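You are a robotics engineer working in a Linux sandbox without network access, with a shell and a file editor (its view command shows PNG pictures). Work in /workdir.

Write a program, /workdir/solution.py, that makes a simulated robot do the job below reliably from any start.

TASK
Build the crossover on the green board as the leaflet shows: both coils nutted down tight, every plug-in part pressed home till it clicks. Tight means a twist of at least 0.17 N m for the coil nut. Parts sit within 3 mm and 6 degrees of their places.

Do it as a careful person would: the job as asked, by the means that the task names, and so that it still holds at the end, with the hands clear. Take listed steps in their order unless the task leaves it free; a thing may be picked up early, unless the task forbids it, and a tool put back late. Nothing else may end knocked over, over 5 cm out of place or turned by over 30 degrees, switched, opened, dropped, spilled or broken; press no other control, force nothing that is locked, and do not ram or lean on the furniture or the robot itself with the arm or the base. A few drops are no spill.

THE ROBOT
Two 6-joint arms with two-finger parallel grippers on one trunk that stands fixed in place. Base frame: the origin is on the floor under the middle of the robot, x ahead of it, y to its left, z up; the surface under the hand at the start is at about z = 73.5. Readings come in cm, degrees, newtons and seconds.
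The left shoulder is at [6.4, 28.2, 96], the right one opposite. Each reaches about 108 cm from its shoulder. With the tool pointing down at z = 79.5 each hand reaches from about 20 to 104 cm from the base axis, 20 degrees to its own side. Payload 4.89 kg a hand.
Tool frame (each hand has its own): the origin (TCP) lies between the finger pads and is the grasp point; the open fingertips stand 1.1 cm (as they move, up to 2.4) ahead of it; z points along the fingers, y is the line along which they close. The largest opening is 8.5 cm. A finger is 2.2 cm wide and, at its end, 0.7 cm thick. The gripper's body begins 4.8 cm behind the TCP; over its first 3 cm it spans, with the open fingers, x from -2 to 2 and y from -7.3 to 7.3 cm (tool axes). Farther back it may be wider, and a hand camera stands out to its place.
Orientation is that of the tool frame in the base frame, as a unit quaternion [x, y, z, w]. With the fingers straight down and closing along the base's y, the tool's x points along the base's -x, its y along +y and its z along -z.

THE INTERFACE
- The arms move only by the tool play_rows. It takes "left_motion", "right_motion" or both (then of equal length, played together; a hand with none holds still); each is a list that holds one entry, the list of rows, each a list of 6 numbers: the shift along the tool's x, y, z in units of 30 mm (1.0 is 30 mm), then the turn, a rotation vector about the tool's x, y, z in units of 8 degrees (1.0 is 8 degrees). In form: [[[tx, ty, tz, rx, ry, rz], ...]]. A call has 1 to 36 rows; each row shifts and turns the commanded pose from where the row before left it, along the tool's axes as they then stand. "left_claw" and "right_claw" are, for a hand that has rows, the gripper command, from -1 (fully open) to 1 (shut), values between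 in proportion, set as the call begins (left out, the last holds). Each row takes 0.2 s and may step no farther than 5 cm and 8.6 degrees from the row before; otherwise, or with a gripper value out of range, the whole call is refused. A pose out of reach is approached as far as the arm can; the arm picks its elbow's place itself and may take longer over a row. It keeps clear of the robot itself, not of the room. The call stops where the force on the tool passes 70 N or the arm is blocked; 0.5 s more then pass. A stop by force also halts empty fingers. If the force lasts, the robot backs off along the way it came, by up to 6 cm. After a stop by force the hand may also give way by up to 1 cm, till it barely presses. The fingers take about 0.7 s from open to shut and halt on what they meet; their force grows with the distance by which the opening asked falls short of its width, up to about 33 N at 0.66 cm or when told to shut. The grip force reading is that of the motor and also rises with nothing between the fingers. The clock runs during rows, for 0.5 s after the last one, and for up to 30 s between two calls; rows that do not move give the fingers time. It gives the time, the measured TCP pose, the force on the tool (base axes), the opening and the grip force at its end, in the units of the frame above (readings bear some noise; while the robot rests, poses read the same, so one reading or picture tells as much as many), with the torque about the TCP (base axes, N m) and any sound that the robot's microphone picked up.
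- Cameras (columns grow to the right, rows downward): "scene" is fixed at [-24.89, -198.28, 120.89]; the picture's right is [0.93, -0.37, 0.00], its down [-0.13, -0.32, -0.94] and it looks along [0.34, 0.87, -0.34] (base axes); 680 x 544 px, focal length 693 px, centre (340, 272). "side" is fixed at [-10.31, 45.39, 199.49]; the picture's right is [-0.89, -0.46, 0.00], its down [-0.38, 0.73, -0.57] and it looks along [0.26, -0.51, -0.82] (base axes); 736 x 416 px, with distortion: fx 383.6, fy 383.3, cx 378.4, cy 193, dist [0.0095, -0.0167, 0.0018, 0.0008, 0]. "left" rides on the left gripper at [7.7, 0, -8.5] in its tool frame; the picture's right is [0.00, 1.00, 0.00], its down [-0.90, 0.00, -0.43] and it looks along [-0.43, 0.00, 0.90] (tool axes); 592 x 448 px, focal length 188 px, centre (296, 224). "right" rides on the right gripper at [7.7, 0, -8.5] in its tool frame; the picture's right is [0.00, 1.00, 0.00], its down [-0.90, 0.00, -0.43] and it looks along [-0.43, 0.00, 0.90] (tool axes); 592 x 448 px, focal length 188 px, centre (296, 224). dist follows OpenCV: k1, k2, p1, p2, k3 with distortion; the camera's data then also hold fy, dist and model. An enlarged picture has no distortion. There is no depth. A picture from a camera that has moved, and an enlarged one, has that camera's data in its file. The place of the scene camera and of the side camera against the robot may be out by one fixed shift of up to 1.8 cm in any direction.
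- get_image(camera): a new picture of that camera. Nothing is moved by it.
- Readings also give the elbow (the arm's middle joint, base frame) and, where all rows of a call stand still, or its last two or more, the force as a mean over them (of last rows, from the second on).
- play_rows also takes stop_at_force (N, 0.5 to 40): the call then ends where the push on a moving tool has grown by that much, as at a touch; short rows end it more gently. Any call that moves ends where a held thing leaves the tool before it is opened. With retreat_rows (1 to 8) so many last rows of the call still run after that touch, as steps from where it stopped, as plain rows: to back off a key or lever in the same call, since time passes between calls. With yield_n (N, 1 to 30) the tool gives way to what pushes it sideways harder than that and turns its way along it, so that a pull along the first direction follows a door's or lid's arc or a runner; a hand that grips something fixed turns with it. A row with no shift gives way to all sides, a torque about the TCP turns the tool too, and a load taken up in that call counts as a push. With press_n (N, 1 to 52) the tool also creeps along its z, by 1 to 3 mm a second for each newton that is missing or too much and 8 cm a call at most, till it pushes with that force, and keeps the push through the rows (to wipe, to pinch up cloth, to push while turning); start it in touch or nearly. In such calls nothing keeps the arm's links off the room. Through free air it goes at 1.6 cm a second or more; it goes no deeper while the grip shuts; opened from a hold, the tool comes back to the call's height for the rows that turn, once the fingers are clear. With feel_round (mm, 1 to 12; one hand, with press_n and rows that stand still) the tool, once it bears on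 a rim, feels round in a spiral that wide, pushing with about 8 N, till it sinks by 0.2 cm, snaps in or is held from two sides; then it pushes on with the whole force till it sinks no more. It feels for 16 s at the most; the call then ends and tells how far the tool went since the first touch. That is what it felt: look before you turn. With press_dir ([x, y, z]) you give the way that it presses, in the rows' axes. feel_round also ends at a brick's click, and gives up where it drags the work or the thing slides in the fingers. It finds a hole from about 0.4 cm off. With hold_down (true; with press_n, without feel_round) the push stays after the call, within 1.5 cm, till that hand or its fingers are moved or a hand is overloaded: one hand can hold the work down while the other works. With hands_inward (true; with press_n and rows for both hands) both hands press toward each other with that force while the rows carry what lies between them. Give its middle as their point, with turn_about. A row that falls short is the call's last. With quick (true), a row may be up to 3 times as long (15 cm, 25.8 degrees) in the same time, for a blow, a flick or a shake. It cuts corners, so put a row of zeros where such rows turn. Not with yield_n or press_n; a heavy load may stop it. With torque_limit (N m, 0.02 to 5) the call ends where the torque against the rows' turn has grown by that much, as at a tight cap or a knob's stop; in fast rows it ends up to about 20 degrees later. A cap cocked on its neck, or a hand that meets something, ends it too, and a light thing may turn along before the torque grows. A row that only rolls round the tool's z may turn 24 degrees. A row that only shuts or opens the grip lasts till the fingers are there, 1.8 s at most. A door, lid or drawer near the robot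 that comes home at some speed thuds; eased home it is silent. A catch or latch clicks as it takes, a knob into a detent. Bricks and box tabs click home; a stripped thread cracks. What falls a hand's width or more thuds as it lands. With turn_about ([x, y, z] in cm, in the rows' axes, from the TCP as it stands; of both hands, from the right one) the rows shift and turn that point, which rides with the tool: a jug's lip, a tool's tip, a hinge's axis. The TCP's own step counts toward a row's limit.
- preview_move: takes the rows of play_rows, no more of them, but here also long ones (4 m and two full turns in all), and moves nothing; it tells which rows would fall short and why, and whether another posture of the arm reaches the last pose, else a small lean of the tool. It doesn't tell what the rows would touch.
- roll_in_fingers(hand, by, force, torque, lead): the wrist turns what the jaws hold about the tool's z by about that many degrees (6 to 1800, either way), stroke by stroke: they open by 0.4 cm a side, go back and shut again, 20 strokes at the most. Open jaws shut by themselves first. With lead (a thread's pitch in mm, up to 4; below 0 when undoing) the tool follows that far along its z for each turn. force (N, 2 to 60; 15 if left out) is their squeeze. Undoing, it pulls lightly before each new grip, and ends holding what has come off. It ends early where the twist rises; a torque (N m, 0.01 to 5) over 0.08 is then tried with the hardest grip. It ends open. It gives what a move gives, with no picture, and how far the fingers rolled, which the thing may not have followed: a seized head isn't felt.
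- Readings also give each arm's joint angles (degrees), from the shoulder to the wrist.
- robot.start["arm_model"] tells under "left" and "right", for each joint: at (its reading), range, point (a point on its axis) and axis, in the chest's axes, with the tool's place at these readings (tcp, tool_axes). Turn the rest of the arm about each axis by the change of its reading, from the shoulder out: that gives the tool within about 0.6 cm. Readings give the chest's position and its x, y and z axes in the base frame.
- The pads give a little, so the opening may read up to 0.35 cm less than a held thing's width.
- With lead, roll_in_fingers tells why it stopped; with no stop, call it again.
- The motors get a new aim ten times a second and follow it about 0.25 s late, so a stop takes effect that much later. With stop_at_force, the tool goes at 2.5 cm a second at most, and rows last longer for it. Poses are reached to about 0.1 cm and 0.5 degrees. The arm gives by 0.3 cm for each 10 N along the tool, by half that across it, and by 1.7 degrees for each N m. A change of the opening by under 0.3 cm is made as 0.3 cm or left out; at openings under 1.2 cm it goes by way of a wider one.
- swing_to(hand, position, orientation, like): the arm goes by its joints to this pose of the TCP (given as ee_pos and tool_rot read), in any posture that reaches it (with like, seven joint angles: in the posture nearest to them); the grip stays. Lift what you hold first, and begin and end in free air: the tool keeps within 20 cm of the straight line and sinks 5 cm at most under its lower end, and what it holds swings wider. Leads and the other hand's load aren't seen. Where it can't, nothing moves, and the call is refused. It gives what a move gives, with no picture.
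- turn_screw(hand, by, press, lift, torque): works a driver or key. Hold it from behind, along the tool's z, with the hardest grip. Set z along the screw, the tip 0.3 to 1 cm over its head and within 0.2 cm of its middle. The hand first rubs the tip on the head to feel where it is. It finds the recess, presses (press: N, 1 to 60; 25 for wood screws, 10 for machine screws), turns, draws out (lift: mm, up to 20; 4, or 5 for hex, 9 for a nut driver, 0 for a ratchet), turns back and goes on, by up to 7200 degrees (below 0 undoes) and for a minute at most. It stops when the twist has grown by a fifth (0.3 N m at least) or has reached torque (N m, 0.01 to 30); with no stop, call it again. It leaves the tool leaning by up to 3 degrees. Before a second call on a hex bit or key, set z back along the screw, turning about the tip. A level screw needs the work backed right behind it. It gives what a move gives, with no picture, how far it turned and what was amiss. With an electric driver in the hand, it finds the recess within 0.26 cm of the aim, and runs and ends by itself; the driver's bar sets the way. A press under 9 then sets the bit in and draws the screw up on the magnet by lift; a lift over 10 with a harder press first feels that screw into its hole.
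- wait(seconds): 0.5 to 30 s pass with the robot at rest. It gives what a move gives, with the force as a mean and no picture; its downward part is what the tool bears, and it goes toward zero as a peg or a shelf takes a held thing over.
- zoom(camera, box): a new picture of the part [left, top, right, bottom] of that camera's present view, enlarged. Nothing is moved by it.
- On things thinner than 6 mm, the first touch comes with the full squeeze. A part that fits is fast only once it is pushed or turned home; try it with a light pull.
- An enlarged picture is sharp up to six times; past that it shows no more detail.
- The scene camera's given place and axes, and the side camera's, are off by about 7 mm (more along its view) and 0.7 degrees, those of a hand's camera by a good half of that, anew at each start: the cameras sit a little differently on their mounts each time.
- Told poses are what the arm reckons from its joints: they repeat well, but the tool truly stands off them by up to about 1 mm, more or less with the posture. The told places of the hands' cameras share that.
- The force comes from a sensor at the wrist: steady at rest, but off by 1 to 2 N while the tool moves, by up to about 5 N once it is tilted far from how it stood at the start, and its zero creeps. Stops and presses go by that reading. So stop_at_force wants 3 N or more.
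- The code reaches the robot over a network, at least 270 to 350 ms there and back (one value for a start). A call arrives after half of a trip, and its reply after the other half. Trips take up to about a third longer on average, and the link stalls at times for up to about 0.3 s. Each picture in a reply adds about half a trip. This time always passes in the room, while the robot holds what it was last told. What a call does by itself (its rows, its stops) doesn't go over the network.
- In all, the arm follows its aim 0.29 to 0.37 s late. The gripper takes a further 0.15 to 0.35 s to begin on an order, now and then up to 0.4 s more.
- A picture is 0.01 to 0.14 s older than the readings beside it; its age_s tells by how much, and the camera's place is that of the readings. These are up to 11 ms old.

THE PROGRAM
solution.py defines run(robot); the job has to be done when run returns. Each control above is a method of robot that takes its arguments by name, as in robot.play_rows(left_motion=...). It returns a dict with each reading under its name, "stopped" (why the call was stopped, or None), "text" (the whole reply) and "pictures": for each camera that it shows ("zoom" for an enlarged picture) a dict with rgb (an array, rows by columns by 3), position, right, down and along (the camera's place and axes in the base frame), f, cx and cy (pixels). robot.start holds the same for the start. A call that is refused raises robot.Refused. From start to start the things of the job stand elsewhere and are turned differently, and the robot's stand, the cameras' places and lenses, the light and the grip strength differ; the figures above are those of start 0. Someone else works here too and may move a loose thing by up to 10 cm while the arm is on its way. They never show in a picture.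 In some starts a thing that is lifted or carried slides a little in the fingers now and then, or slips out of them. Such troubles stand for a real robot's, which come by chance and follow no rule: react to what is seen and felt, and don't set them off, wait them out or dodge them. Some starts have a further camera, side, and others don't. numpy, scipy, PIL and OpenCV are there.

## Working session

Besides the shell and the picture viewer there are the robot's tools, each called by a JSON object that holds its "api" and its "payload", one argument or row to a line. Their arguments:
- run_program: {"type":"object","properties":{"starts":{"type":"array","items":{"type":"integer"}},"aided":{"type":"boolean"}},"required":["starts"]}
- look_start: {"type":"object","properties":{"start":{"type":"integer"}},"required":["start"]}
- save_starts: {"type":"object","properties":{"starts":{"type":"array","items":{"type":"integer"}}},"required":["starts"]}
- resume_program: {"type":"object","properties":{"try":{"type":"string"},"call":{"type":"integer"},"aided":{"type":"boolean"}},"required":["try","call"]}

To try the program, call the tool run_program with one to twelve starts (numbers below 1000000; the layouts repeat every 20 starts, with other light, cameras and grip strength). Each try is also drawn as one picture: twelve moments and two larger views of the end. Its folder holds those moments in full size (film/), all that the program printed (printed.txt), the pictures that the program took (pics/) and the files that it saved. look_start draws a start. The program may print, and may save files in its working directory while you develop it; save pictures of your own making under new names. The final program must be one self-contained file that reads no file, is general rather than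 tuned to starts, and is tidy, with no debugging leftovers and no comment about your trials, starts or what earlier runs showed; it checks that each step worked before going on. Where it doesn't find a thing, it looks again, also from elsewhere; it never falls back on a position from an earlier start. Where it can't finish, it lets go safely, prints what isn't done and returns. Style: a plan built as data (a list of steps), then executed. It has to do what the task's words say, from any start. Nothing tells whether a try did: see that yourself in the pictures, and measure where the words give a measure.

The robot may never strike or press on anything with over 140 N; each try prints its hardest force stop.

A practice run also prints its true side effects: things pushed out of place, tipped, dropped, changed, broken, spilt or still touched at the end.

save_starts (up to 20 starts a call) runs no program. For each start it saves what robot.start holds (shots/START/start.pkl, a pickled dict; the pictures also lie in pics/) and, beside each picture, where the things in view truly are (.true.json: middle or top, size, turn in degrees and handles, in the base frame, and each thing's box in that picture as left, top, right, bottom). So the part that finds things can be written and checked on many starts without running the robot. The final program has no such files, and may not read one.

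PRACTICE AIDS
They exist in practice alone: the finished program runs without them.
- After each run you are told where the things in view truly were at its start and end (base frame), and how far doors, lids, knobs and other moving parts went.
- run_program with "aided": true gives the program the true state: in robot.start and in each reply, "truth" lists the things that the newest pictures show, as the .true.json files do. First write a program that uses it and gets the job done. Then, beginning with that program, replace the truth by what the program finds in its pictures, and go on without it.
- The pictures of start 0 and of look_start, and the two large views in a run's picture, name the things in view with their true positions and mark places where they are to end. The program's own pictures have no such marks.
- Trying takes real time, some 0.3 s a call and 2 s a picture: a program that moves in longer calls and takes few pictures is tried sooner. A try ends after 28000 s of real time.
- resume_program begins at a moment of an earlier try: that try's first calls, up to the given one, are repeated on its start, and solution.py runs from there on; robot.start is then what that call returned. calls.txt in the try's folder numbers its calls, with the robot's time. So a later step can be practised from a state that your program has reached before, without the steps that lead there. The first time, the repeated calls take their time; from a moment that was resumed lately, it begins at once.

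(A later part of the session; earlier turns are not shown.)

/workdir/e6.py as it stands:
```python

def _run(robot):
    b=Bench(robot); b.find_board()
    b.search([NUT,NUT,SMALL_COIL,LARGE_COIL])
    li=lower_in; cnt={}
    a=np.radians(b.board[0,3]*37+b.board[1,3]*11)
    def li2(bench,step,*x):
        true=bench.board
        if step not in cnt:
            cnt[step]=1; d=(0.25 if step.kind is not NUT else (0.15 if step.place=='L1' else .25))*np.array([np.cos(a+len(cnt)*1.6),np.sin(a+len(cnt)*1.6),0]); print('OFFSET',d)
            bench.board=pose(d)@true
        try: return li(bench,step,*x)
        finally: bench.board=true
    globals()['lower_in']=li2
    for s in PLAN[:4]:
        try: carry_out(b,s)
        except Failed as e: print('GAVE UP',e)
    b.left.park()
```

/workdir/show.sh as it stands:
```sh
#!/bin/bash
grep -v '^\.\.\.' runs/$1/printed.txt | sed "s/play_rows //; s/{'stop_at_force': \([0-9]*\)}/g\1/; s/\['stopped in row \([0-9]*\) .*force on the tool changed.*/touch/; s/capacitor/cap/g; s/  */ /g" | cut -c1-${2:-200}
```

{"api": "run_program", "payload": {
  "starts": [20,29,37],
  "aided": true
}}

```text
start 20: the program ran to its end; ended at 795 s after 253 calls; force stops 0; side effects: none; picture: runs/021_start20/film.png
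truly, at the start (base frame, cm): large copper coil middle [47.0, 44.0, 74.9], turned 177.0 degrees; small copper coil middle [67.0, 31.5, 74.5], turned -60.0 degrees; large capacitor middle [71.8, -8.6, 74.9], turned -42.0 degrees; medium capacitor middle [45.6, -20.1, 74.4], turned 107.0 degrees; small capacitor middle [47.2, -11.0, 74.2], turned -33.0 degrees; power resistor middle [67.5, -34.3, 74.1], turned -40.0 degrees; power resistor middle [47.9, 0.9, 74.1], turned -1.0 degrees; link plug middle [60.7, -35.1, 74.1], turned 71.0 degrees; link plug middle [47.9, -25.7, 74.1], turned 0.0 degrees; coil nut middle [44.6, 9.5, 74.1], turned -161.0 degrees; coil nut middle [55.2, 25.8, 74.1], turned -25.0 degrees; leaflet middle [86.6, -16.5, 86.8], turned -91.0 degrees; diffuser chart middle [91.1, 28.0, 86.8], turned 90.0 degrees; control knob middle [62.5, 58.5, 74.3], turned -90.0 degrees; control knob middle [68.5, 58.5, 74.3], turned -90.0 degrees; bass port middle [55.0, 61.0, 75.7], turned -90.0 degrees
truly, at the end (base frame, cm): large copper coil middle [65.7, 16.4, 76.5], turned 178.0 degrees; small copper coil middle [65.8, -3.0, 76.1], turned -60.0 degrees; large capacitor middle [71.8, -8.6, 74.9], turned -42.0 degrees; medium capacitor middle [45.6, -20.1, 74.4], turned 107.0 degrees; small capacitor middle [47.2, -11.0, 74.2], turned -33.0 degrees; power resistor middle [67.5, -34.3, 74.1], turned -40.0 degrees; power resistor middle [47.9, 0.9, 74.1], turned -1.0 degrees; link plug middle [60.7, -35.1, 74.1], turned 71.0 degrees; link plug middle [47.9, -25.7, 74.1], turned 0.0 degrees; coil nut middle [65.7, 16.3, 78.5], turned 171.0 degrees; coil nut middle [65.9, -3.0, 77.7], turned -144.0 degrees; bass port middle [55.0, 61.0, 75.7], turned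 -90.0 degrees; control knob middle [62.5, 58.5, 74.3], turned -90.0 degrees; small tweeter middle [55.0, 69.0, 74.7], turned -90.0 degrees; full range driver middle [63.0, 66.5, 75.1], turned -90.0 degrees; brass thumb nut middle [47.7, 73.8, 74.1], turned -90.0 degrees
_step FAILED: it is not at its place
The coil nut for L2: it is not at its place.
#180 STEP coil nut L2 try 1 t=518.1 cpu=27 real=758
  #180 search ['coil nut']
  #189 locate coil nut [76.22 -3.95 74.68] mark 0.61 err [-0.17  0.05  0.48] yaw 0 tilt 175/38
  #189 pick left coil nut [76.22 -3.95 74.68] w 2.43 open 3.6 yaw/lean -60.0 [-22. -12.   0.]
   #195 play_rows left {'stop_at_force': 4} [75.48, -2.75, 77.8] F [1.9, -0.3, 1.3] w 3.59 ['stopped in row 5 (left hand): the force on the tool changed by as much']
  #195 pick FAILED: the fingers met something on their way to the coil nut
  #195 try_step FAILED: the fingers met something on their way to the coil nut
The coil nut for L2: the fingers met something on their way to the coil nut.
#196 STEP coil nut L2 try 2 t=552.2 cpu=29 real=803
  #196 search ['coil nut']
  #206 locate coil nut [76.41 -3.95 74.68] mark 0.94 err [-0.1   0.06  0.1 ] yaw 0 tilt 27/27
  #206 pick left coil nut [76.41 -3.95 74.68] w 2.43 open 3.6 yaw/lean -1.0 [  3. -27.   0.]
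  #218 in hand left views 1 rim 0.86 at [-0.1  -0.02  2.22] before err [-0.07  0.04  0.2 ] yaw 0 tilt 0/1 | fit err [-0.03  0.02 -0.04] yaw 0 tilt 0/1
   #221 play_rows left {'stop_at_force': 4.5} [65.83, -2.98, 80.76] F [-0.2, -0.7, 0.3] w 2.32 ['stopped in row 5 (left hand): the force on the tool changed by as much']
  #221 lower_in left 0.94
  #223 proud 0.64 err [-0.01  0.   -0.66] yaw 0 tilt 0/0
   #225 roll_in_fingers left {'by': 720, 'force': 20, 'torque': 0.2, 'lead': 1.0} [65.92, -2.97, 80.16] F [-0.1, 0.2, 0.3] w 3.51 ['fingers rolled: 720.0', 'strokes: 5']
  #226 proud 0.43 err [-0.01  0.   -0.46] yaw 0 tilt 0/0
   #228 roll_in_fingers left {'by': 720, 'force': 20, 'torque': 0.2, 'lead': 1.0} [65.88, -2.98, 80.04] F [0.6, -0.2, 0.3] w 3.51 ['fingers rolled: 720.0', 'strokes: 5']
  #229 proud 0.22 err [-0.01  0.   -0.26] yaw 0 tilt 0/0
   #232 roll_in_fingers left {'by': 720, 'force': 20, 'torque': 0.2, 'lead': 1.0} [65.9, -3.01, 79.69] F [-0.2, -0.1, 0.3] w 3.51 ['fingers rolled: 720.0', 'strokes: 5']
  #233 proud 0.03 err [-0.01  0.   -0.06] yaw 0 tilt 0/0
   #236 roll_in_fingers left {'by': 720, 'force': 20, 'torque': 0.2, 'lead': 1.0} [65.89, -2.99, 79.85] F [-0.1, -0.3, -0.1] w 3.51 ['fingers rolled: 8.0', 'strokes: 2', 'stopped: the twist at the wrist rose to the torque asked for']
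  #237 proud 0.06 err [-0.01  0.   -0.06] yaw 0 tilt 0/0
  #249 nip_up 0.28 yaw -40 grip 27.3: 2 0 -3 7 13 16 29 22 27 28
calls 253 pics 66 real 1175 13:56:32 14:16:07

start 29: the program ran to its end; ended at 1470 s after 747 calls; force stops 0; side effects: xo nut1 on the floor; picture: runs/021_start29/film.png
truly, at the start (base frame, cm): large copper coil middle [60.4, 38.9, 74.9], turned -169.0 degrees; small copper coil middle [53.0, 29.4, 74.5], turned 70.0 degrees; large capacitor middle [57.5, -34.1, 74.7], turned -148.0 degrees; medium capacitor middle [43.4, -9.3, 74.4], turned -159.0 degrees; small capacitor middle [57.6, -10.0, 74.6], turned -43.0 degrees; power resistor middle [42.1, -0.7, 74.1], turned -149.0 degrees; power resistor middle [42.2, -33.8, 74.1], turned -47.0 degrees; link plug middle [43.7, -24.8, 74.1], turned -77.0 degrees; link plug middle [69.9, -10.6, 74.1], turned -90.0 degrees; coil nut middle [70.9, 17.8, 74.1], turned -123.0 degrees; coil nut middle [40.7, 21.4, 74.1], turned -58.0 degrees; diffuser chart middle [86.1, 28.0, 86.8], turned 90.0 degrees
truly, at the end (base frame, cm): large copper coil middle [60.8, 16.3, 76.5], turned -168.0 degrees; small copper coil middle [60.9, -3.1, 76.1], turned 71.0 degrees; large capacitor middle [57.5, -34.1, 74.7], turned -148.0 degrees; medium capacitor middle [43.4, -9.3, 74.4], turned -159.0 degrees; small capacitor middle [57.6, -10.0, 74.6], turned -43.0 degrees; power resistor middle [42.1, -0.7, 74.1], turned -149.0 degrees; power resistor middle [42.2, -33.8, 74.1], turned -47.0 degrees; link plug middle [43.7, -24.8, 74.1], turned -77.0 degrees; link plug middle [69.9, -10.6, 74.1], turned -90.0 degrees; coil nut middle [60.7, 16.3, 78.5], turned -138.0 degrees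; coil nut middle [40.1, -23.5, 1.2], turned 119.0 degrees; bass port middle [50.0, 61.0, 75.7], turned -90.0 degrees; control knob middle [57.5, 58.5, 74.3], turned -90.0 degrees; small tweeter middle [50.0, 69.0, 74.7], turned -90.0 degrees; full range driver middle [58.0, 66.5, 75.1], turned -90.0 degrees; control knob middle [63.5, 58.5, 74.3], turned -90.0 degrees
637 try_step FAILED: no coil nut was found
The coil nut for L2: no coil nut was found.
#637 STEP coil nut L2 try 6 t=1280.3 cpu=165 real=1890
  #637 search ['coil nut']
  #648 locate coil nut [61.08 16.06 77.22] mark 0.13 err [ 0.43 -0.08 -1.38] yaw 0 tilt 59/0
  #648 locate coil nut [60.69 16.32 78.67] mark 0.90 err [-0.    0.02 -0.03] yaw 0 tilt 1/0
  #648 locate coil nut [60.69 16.32 78.67] mark 0.90 err [-0.01  0.02 -0.03] yaw 0 tilt 1/0
  #654 locate coil nut [57.19 21.56 74.25] mark 0.13 err [-3.58  5.27 -4.43] yaw 0 tilt 21/0
  #663 locate coil nut [44.36 -8.49 75.33] mark 0.36 err [-16.51 -24.85  -3.26] yaw 0 tilt 64/0
  #676 locate coil nut [49.42 19.49 74.36] mark 0.31 err [-11.09   3.2   -4.09] yaw 0 tilt 106/0
  #687 locate coil nut [63.75 -7.54 75.76] mark 0.02 err [  3.05 -23.66  -2.65] yaw 0 tilt 116/0
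  #687 locate coil nut [63.39 -6.98 76.61] mark 0.05 err [  2.66 -23.48  -1.9 ] yaw 0 tilt 87/0
  #687 locate coil nut [63.29 -6.03 76.66] mark 0.01 err [  2.59 -22.33  -2.04] yaw 0 tilt 0/0
  #693 locate coil nut [49.43 -5.59 74.5 ] mark 0.21 err [-11.08 -21.89  -3.94] yaw 0 tilt 107/0
  #695 try_step FAILED: no coil nut was found
The coil nut for L2: no coil nut was found.
#695 STEP coil nut L2 try 7 t=1378.4 cpu=179 real=2021
  #695 search ['coil nut']
  #706 locate coil nut [61.79 15.42 76.19] mark 0.03 err [ 1.14 -0.68 -2.32] yaw 0 tilt 88/0
  #706 locate coil nut [60.69 16.31 78.64] mark 0.89 err [-0.01  0.01 -0.06] yaw 0 tilt 1/0
  #706 locate coil nut [60.69 16.31 78.64] mark 0.89 err [-0.01  0.01 -0.06] yaw 0 tilt 1/0
  #712 locate coil nut [63.28 21.01 75.34] mark 0.09 err [ 2.58  4.91 -3.16] yaw 0 tilt 88/0
  #712 locate coil nut [62.84 20.4  76.34] mark 0.00 err [ 2.14  4.28 -2.08] yaw 0 tilt 115/0
  #712 locate coil nut [62.41 21.1  78.1 ] mark 0.17 err [ 1.71  5.   -0.4 ] yaw 0 tilt 88/0
  #721 locate coil nut [44.32 -8.52 75.41] mark 0.29 err [-16.54 -24.89  -3.19] yaw 0 tilt 61/0
  #736 locate coil nut [49.32 19.27 74.56] mark 0.26 err [-11.19   2.97  -3.88] yaw 0 tilt 107/0
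  #745 locate coil nut [64.54 -5.95 73.65] mark 0.00 err [  3.85 -22.31  -5.04] yaw 0 tilt 18/0
  #745 locate coil nut [62.75 -7.68 75.04] mark 0.00 err [  2.05 -24.18  -3.46] yaw 0 tilt 90/0
  #745 locate coil nut [63.   -6.08 77.58] mark 0.00 err [  2.3  -22.37  -0.72] yaw 0 tilt 178/0
  #747 try_step FAILED: no coil nut was found
The coil nut for L2: no coil nut was found.
GAVE UP 8 tries at one step failed
calls 747 pics 324 real 2133 13:56:37 14:32:10

start 37: the program ran to its end; ended at 2085 s after 948 calls; force stops 0; side effects: none; picture: runs/021_start37/film.png
truly, at the start (base frame, cm): large copper coil middle [66.0, 26.1, 74.9], turned 73.0 degrees; small copper coil middle [74.5, 37.5, 74.5], turned 2.0 degrees; large capacitor middle [73.6, -38.7, 74.7], turned 155.0 degrees; medium capacitor middle [52.4, -23.0, 74.4], turned 69.0 degrees; small capacitor middle [52.4, -1.8, 74.2], turned 178.0 degrees; power resistor middle [62.0, -39.6, 74.1], turned 134.0 degrees; power resistor middle [79.6, -27.0, 74.1], turned 76.0 degrees; link plug middle [50.9, 6.0, 74.1], turned 30.0 degrees; link plug middle [55.4, 11.5, 74.1], turned 60.0 degrees; coil nut middle [53.8, 20.6, 74.1], turned -68.0 degrees; coil nut middle [80.9, 8.7, 74.1], turned -12.0 degrees; control knob middle [67.5, 53.5, 74.3], turned -90.0 degrees; bass port middle [60.0, 56.0, 75.7], turned -90.0 degrees; control knob middle [73.5, 53.5, 74.3], turned -90.0 degrees; diffuser chart middle [96.1, 23.0, 86.8], turned 90.0 degrees; leaflet middle [93.5, -23.3, 86.8], turned -90.0 degrees
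truly, at the end (base frame, cm): large copper coil middle [70.7, 11.4, 76.5], turned 73.0 degrees; small copper coil middle [70.9, -8.0, 76.1], turned 2.0 degrees; large capacitor middle [73.6, -38.7, 74.7], turned 155.0 degrees; medium capacitor middle [52.4, -23.0, 74.4], turned 69.0 degrees; small capacitor middle [52.4, -1.8, 74.2], turned 178.0 degrees; power resistor middle [62.0, -39.6, 74.1], turned 134.0 degrees; power resistor middle [79.6, -27.0, 74.1], turned 76.0 degrees; link plug middle [50.9, 6.0, 74.1], turned 30.0 degrees; link plug middle [55.4, 11.5, 74.1], turned 60.0 degrees; coil nut middle [51.4, -11.0, 74.1], turned 88.0 degrees; coil nut middle [70.7, 11.3, 78.5], turned -52.0 degrees; bass port middle [60.0, 56.0, 75.7], turned -90.0 degrees; small tweeter middle [60.0, 64.0, 74.7], turned -90.0 degrees; brass thumb nut middle [52.7, 68.8, 74.1], turned -90.0 degrees; control knob middle [67.5, 53.5, 74.3], turned -90.0 degrees; full range driver middle [68.0, 61.5, 75.1], turned -90.0 degrees
 coil nut [ 51.59 -10.68  73.84] w 2.43 open 3.6 yaw/lean 0.0 [-0. -1.  0.]
  #763 put_down left
  #768 search ['coil nut']
  #778 locate coil nut [ 51.51 -10.65  73.88] mark 0.87 err [ 0.01  0.05 -0.02] yaw 0 tilt 179/180
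  #778 pick left coil nut [ 51.51 -10.65  73.88] w 2.43 open 3.6 yaw/lean 0.0 [-0. -1.  0.]
  #787 put_down left
  #792 search ['coil nut']
  #802 locate coil nut [ 51.54 -10.75  73.87] mark 0.86 err [ 0.04  0.05 -0.03] yaw 0 tilt 180/180
  #802 pick left coil nut [ 51.54 -10.75  73.87] w 2.43 open 3.6 yaw/lean 0.0 [-0. -0.  0.]
  #811 put_down left
  #816 search ['coil nut']
  #826 locate coil nut [ 51.55 -10.7   73.86] mark 0.87 err [ 0.05  0.1  -0.04] yaw 0 tilt 179/180
  #826 pick left coil nut [ 51.55 -10.7   73.86] w 2.43 open 3.6 yaw/lean -15.0 [-1. -1.  0.]
  #835 put_down left
  #840 try_step FAILED: the coil nut does not come to lie so that it can be taken
The coil nut for L2: the coil nut does not come to lie so that it can be taken.
#841 STEP coil nut L2 try 7 t=1858.7 cpu=114 real=2501
  #841 search ['coil nut']
  #851 locate coil nut [ 51.32 -10.76  73.85] mark 0.87 err [ 0.01  0.04 -0.05] yaw 0 tilt 179/180
  #851 pick left coil nut [ 51.32 -10.76  73.85] w 2.43 open 3.6 yaw/lean -15.0 [-0. -1.  0.]
  #860 put_down left
  #865 search ['coil nut']
  #875 locate coil nut [ 51.57 -10.86  73.87] mark 0.89 err [ 0.06  0.04 -0.03] yaw 0 tilt 179/180
  #875 pick left coil nut [ 51.57 -10.86  73.87] w 2.43 open 3.6 yaw/lean 0.0 [-1. -1.  0.]
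  #884 put_down left
  #889 search ['coil nut']
  #899 locate coil nut [ 51.46 -10.76  73.9 ] mark 0.84 err [0.05 0.04 0.  ] yaw 0 tilt 179/180
  #899 pick left coil nut [ 51.46 -10.76  73.9 ] w 2.43 open 3.6 yaw/lean 0.0 [-1. -1.  0.]
  #908 put_down left
  #913 search ['coil nut']
  #923 locate coil nut [ 51.45 -10.84  73.87] mark 0.90 err [ 0.04  0.06 -0.03] yaw 0 tilt 179/180
  #923 pick left coil nut [ 51.45 -10.84  73.87] w 2.43 open 3.6 yaw/lean 0.0 [-0. -1.  0.]
  #932 put_down left
   #935 play_rows left {'stop_at_force': 4} [51.43, -8.11, 76.02] F [0.7, 1.2, 1.6] w 2.49 ['stopped in row 7 (left hand): the force on the tool changed by as much']
  #937 search ['coil nut']
  #947 locate coil nut [ 51.43 -10.92  73.82] mark 0.88 err [ 0.02  0.08 -0.08] yaw 0 tilt 179/180
  #947 try_step FAILED: there is no room to take hold of the coil nut
The coil nut for L2: there is no room to take hold of the coil nut.
GAVE UP 8 tries at one step failed
calls 948 pics 229 real 2738 13:56:38 14:42:16
```

```bash
cd /workdir; for s in 20 29 37; do echo == $s; ./show.sh 021_start$s 200 | awk '/STEP large coil L1 try 0/,/STEP coil nut L2 try 1/' | grep -v "720.0\|pick left\|FAILED\|STEP" | sed "s/{'by': 720, 'force': 20, 'torque': 0.2, 'lead': 1.0}//; s/yaw 0 tilt/t/g" | cut -c1-185; done
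```

```text
== 20
OFFSET [ 0.2 -0.16 0. ]
 #80 in hand left views 1 rim 0.85 at [-0.03 0.01 1.11] before err [ 0.07 0.02 -0.06] t 180/0 | fit err [ 0.05 0.03 -0.12] t 180/0
 #82 left {'stop_at_force': 4.5} [65.85, 16.1, 81.06] F [-0.4, 0.3, -1.9] w 5.4 touch
 #82 lower_in left 3.62
 #83 left {'press_n': 8, 'feel_round': 4} [65.72, 16.36, 77.44] F [0.0, 0.2, 0.4] w 5.4 ['the left tool went since the first touch: [-0.18, 0.26, -3.61]', 'stopped in row 8 (left hand):
 #86 proud -0.04 err [ 0.01 -0.1 -0.11] t 0/0
OFFSET [0.15 0.2 0. ]
 #98 in hand left views 1 rim 0.89 at [ 0.02 -0.01 1.51] before err [ 0.07 0.06 -0.15] t 180/1 | fit err [ 0.06 0.05 -0.17] t 180/1
 #100 left {'stop_at_force': 4.5} [66.04, -2.85, 80.24] F [0.1, 0.0, 1.0] w 4.0 touch
 #100 lower_in left 2.76
 #101 left {'press_n': 8, 'feel_round': 4} [65.89, -2.94, 77.45] F [-0.1, 0.2, 1.0] w 4.0 ['the left tool went since the first touch: [-0.16, -0.11, -2.8]', 'stopped in row 8 (left hand
 #104 proud -0.03 err [ 0.09 0. -0.11] t 0/0
OFFSET [-0.12 0.09 0. ]
 #116 in hand left views 1 rim 0.90 at [ 0.01 -0.01 1.7 ] before err [-0.05 -0.02 -0.1 ] t 0/1 | fit err [-0.04 -0.03 -0.06] t 0/1
 #118 left {'stop_at_force': 4.5} [65.66, 16.31, 80.93] F [-0.1, -0.2, 1.2] w 2.27 touch
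 #118 lower_in left 0.55
 #120 proud 0.62 err [ 0.01 0. -0.66] t 0/0
 #123 proud 0.41 err [ 0.01 0. -0.46] t 0/0
 #127 proud 0.26 err [ 0.01 0. -0.26] t 0/0
 #130 proud 0.01 err [ 0.01 0. -0.06] t 0/0
 #132 roll_in_fingers left  [65.69, 16.3, 80.6] F [0.3, 0.0, 0.2] w 3.51 ['fingers rolled: 9.0', 'strokes: 2', 'stopped: the twist at the wrist rose
 #133 proud 0.04 err [ 0.01 0. -0.06] t 0/0
 #144 nip_up 0.31 yaw -35 grip 26.9: 2 -2 -8 11 15 26 23 33 30
OFFSET [-0.14 -0.21 0. ]
 #158 in hand left views 1 rim 0.86 at [ 0.02 -0.03 1.76] before err [ 0.04 0.06 -0.09] t 0/2 | fit err [ 0.01 0.03 -0.03] t 1/2
 #160 left {'stop_at_force': 4.5} [65.8, -3.25, 80.46] F [0.2, -0.2, 0.8] w 2.32 touch
 #160 lower_in left 0.80
 #162 proud None err [-10.51 1. 3.24] t 0/38
 #166 left g4 [65.91, -2.95, 80.26] F [-0.2, 0.0, 0.7] w 0.0 touch
 #167 felt -0.43
 #170 roll_in_fingers left  [65.92, -2.99, 79.87] F [-0.2, -0.5, 0.1] w 1.24 ['fingers rolled: 233.0', 'strokes: 4', 'stopped: it turns too hard, or
 #172 proud None err [-10.51 1. 3.24] t 0/38
The coil nut for L2: it is not at its place.
== 29
OFFSET [-0.18 0.17 0. ]
 #80 in hand left views 1 rim 0.90 at [-0.09 -0.02 1.02] before err [ 0.06 0. -0.13] t 0/1 | fit err [ 0.05 -0.02 -0.15] t 1/1
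 #82 left {'stop_at_force': 4.5} [60.44, 16.44, 80.98] F [0.3, 0.5, -2.3] w 5.28 touch
 #82 lower_in left 3.58
 #83 left {'press_n': 8, 'feel_round': 4} [60.67, 16.37, 77.4] F [-0.3, 0.0, -1.9] w 5.28 ['the left tool went since the first touch: [0.22, -0.09, -3.61]', 'stopped in row 8 (left hand
 #86 proud 0.13 err [-0.12 -0. -0.1 ] t 0/0
OFFSET [-0.17 -0.19 0. ]
 #98 in hand left views 1 rim 0.87 at [-0. 0.02 1.57] before err [-0.01 -0.01 -0.13] t 180/1 | fit err [-0. 0.01 -0.18] t 180/1
 #100 left {'stop_at_force': 4.5} [60.79, -3.13, 80.31] F [-0.1, -0.2, 0.5] w 3.92 touch
 #100 lower_in left 2.78
 #101 left {'press_n': 8, 'feel_round': 4} [60.91, -3.07, 77.5] F [0.4, 0.1, 1.3] w 3.92 ['the left tool went since the first touch: [0.1, 0.07, -2.81]', 'stopped in row 8 (left hand): 
 #104 proud -0.04 err [ 0.02 0.1 -0.1 ] t 0/0
OFFSET [ 0.11 -0.1 0. ]
 #114 left {} [55.89, 17.49, 86.45] F [-0.5, 0.4, -0.9] w 0.0 ['heard: thud, thud', 'stopped in row 5 (left hand): the held thing left the tool; the comman']
The coil nut for L1: the left arm was stopped: stopped in row 5 (left hand): the held thing left the tool; the commanded pose is now the measured one.
 #116 search ['coil nut']
 #124 locate coil nut [57.23 21.56 74.24] mark 0.11 err [-13.74 3.77 -0.05] t 22/0
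 #134 locate coil nut [63.97 20.97 74.98] mark 0.23 err [-6.93 3.37 0.87] t 88/0
 #140 locate coil nut [49.35 19.35 74.55] mark 0.29 err [-21.35 1.55 0.51] t 107/0
 #149 locate coil nut [44.3 -8.52 75.46] mark 0.35 err [-26.44 -26.26 1.46] t 118/0
 #167 locate coil nut [64.51 -5.95 73.79] mark 0.00 err [ -6.38 -23.81 -0.12] t 163/0
 #167 locate coil nut [62.37 -7.67 75.02] mark 0.00 err [ -8.53 -25.67 0.92] t 90/0
 #167 locate coil nut [63.3 -6.02 76.63] mark 0.00 err [ -7.6 -23.83 2.33] t 1/0
 #181 in hand left views 1 rim 0.85 at [-0.04 0. 1.68] before err [-0.07 0.01 -0.16] t 0/1 | fit err [-0.09 0.01 -0.11] t 1/1
 #183 left {'stop_at_force': 4.5} [60.65, 16.31, 80.94] F [0.6, -0.1, 0.5] w 2.31 touch
 #183 lower_in left 0.55
 #185 proud 0.61 err [-0.02 -0. -0.65] t 0/0
 #188 proud 0.46 err [-0.02 -0. -0.45] t 0/0
 #191 proud 0.25 err [-0.02 -0. -0.25] t 0/0
 #194 proud 0.07 err [-0.02 -0. -0.05] t 0/0
 #197 roll_in_fingers left  [60.7, 16.32, 80.62] F [-0.4, 0.3, -0.2] w 3.53 ['fingers rolled: 8.0', 'strokes: 2', 'stopped: the twist at the wrist r
 #198 proud 0.04 err [-0.02 -0. -0.05] t 0/0
 #207 nip_up 0.31 yaw -28 grip 36.3: 2 -4 -10 0 12 29 29
 #209 search ['coil nut']
 #220 locate coil nut [61.23 15.94 76.85] mark 0.06 err [ 0.49 -0.55 -1.6 ] t 105/0
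 #220 locate coil nut [60.69 16.33 78.67] mark 0.86 err [-0.01 0.03 -0.03] t 2/0
 #220 locate coil nut [60.69 16.33 78.67] mark 0.86 err [-0.01 0.03 -0.03] t 2/0
 #226 locate coil nut [63.46 21.1 74.92] mark 0.07 err [ 2.76 4.62 -3.51] t 112/0
 #226 locate coil nut [63.29 20.87 76.5 ] mark 0.08 err [ 2.62 4.37 -1.99] t 93/0
 #226 locate coil nut [62.71 19.87 77.71] mark 0.00 err [ 2.01 3.5 -0.98] t 18/0
 #235 locate coil nut [44.29 -8.52 75.45] mark 0.32 err [-16.24 -24.76 -2.95] t 119/0
 #253 locate coil nut [64.4 -6.03 74.05] mark 0.00 err [ 3.7 -22.33 -4.65] t 1/0
 #253 locate coil nut [63.56 -6.78 76.24] mark 0.12 err [ 2.86 -22.88 -2.26] t 90/0
 #253 locate coil nut [63.12 -5.96 77.43] mark 0.00 err [ 2.48 -22.31 -0.89] t 156/0
The coil nut for L2: no coil nut was found.
== 37
OFFSET [0. 0.25 0. ]
 #80 in hand left views 1 rim 0.89 at [-0. 0.01 1.09] before err [-0.05 0.01 -0.01] t 0/1 | fit err [-0.03 0.02 -0.03] t 0/1
 #82 left {'stop_at_force': 4.5} [70.73, 11.58, 81.14] F [0.2, 0.3, -0.8] w 5.25 touch
 #82 lower_in left 3.58
 #83 left {'press_n': 8, 'feel_round': 4} [70.7, 11.34, 77.52] F [0.5, 0.2, -1.1] w 5.25 ['the left tool went since the first touch: [0.01, -0.24, -3.6]', 'stopped in row 8 (left hand):
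 #86 proud 0.03 err [-0.07 -0.08 -0.01] t 0/0
OFFSET [-0.25 -0. 0. ]
 #98 in hand left views 1 rim 0.90 at [0.03 0. 1.54] before err [-0.05 -0.02 -0.01] t 0/1 | fit err [-0.06 -0.02 -0.04] t 0/1
 #100 left {'stop_at_force': 4.5} [70.71, -8.0, 80.41] F [-0.1, 0.2, 1.8] w 4.0 touch
 #100 lower_in left 2.81
 #101 left {'press_n': 8, 'feel_round': 4} [70.87, -8.0, 77.6] F [0.2, 0.3, 1.4] w 4.0 ['the left tool went since the first touch: [0.17, -0.03, -2.81]', 'stopped in row 8 (left hand): 
 #104 proud -0.04 err [-0.03 0.02 -0.01] t 0/0
OFFSET [ 0.01 -0.15 0. ]
 #116 in hand left views 1 rim 0.91 at [0.03 0.02 1.82] before err [-0.04 -0.1 -0.01] t 0/1 | fit err [-0.05 -0.08 0.05] t 0/1
 #118 left {'stop_at_force': 4.5} [70.71, 11.29, 81.24] F [0.6, 1.4, 1.5] w 2.32 touch
 #118 lower_in left 0.62
 #120 proud 0.67 err [-0.07 0.02 -0.56] t 0/0
 #123 proud 0.45 err [-0.07 0.02 -0.36] t 0/0
 #126 proud 0.26 err [-0.07 0.02 -0.16] t 0/0
 #130 proud 0.08 err [-0.07 0.02 0.04] t 0/0
 #132 roll_in_fingers left  [70.63, 11.3, 80.74] F [0.1, 0.8, 0.6] w 3.51 ['fingers rolled: 9.0', 'strokes: 2', 'stopped: the twist at the wrist ros
 #133 proud 0.04 err [-0.07 0.02 0.04] t 0/0
 #143 nip_up 0.26 yaw -32 grip 33.8: 4 -1 -4 -4 22 17 27 35
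OFFSET [0.25 0.02 0. ]
 #157 in hand left views 1 rim 0.86 at [-0.04 0.01 1.76] before err [-0.09 -0.05 -0.02] t 0/1 | fit err [-0.07 -0.04 0. ] t 0/1
 #159 left {'stop_at_force': 4.5} [71.13, -7.97, 80.53] F [0.6, 0.6, 1.3] w 2.32 touch
 #159 lower_in left 0.81
 #161 proud None err [-11.23 1.52 3.64] t 0/180
The coil nut for L2: it is not at its place.
```

```bash
cd /workdir && ls && wc -l src/*.py && cat mk.sh
```

```text
ba0.py
ba1.py
brief.sh
core.py
d1.py
data.py
dev.py
e1.py
e2.py
e3.py
e4.py
e5.py
e6.py
e_rest.py
e_torque.py
fits.pkl
g1.py
g2.py
g3.py
good1.py
hand.py
mk.sh
mkres.py
mont.py
only_plugs.py
pics
pics.py
runs
shots
show.sh
solution.py
spy.py
src
start0
sub.py
t1.py
t10.py
t2.py
t3.py
t4.out
t4.py
t5.py
t6.py
t7.py
t8.py
t9.py
v
x.py
x0.pkl
  336 src/a_base.py
  129 src/b_board.py
  136 src/c_fit.py
  118 src/d_find.py
  168 src/e_grasp.py
  148 src/f_bench.py
  170 src/g_hands.py
  263 src/h_steps.py
 1468 total
#!/bin/bash
cat src/*.py > core.py
cat src/*.py $1 > solution.py
```

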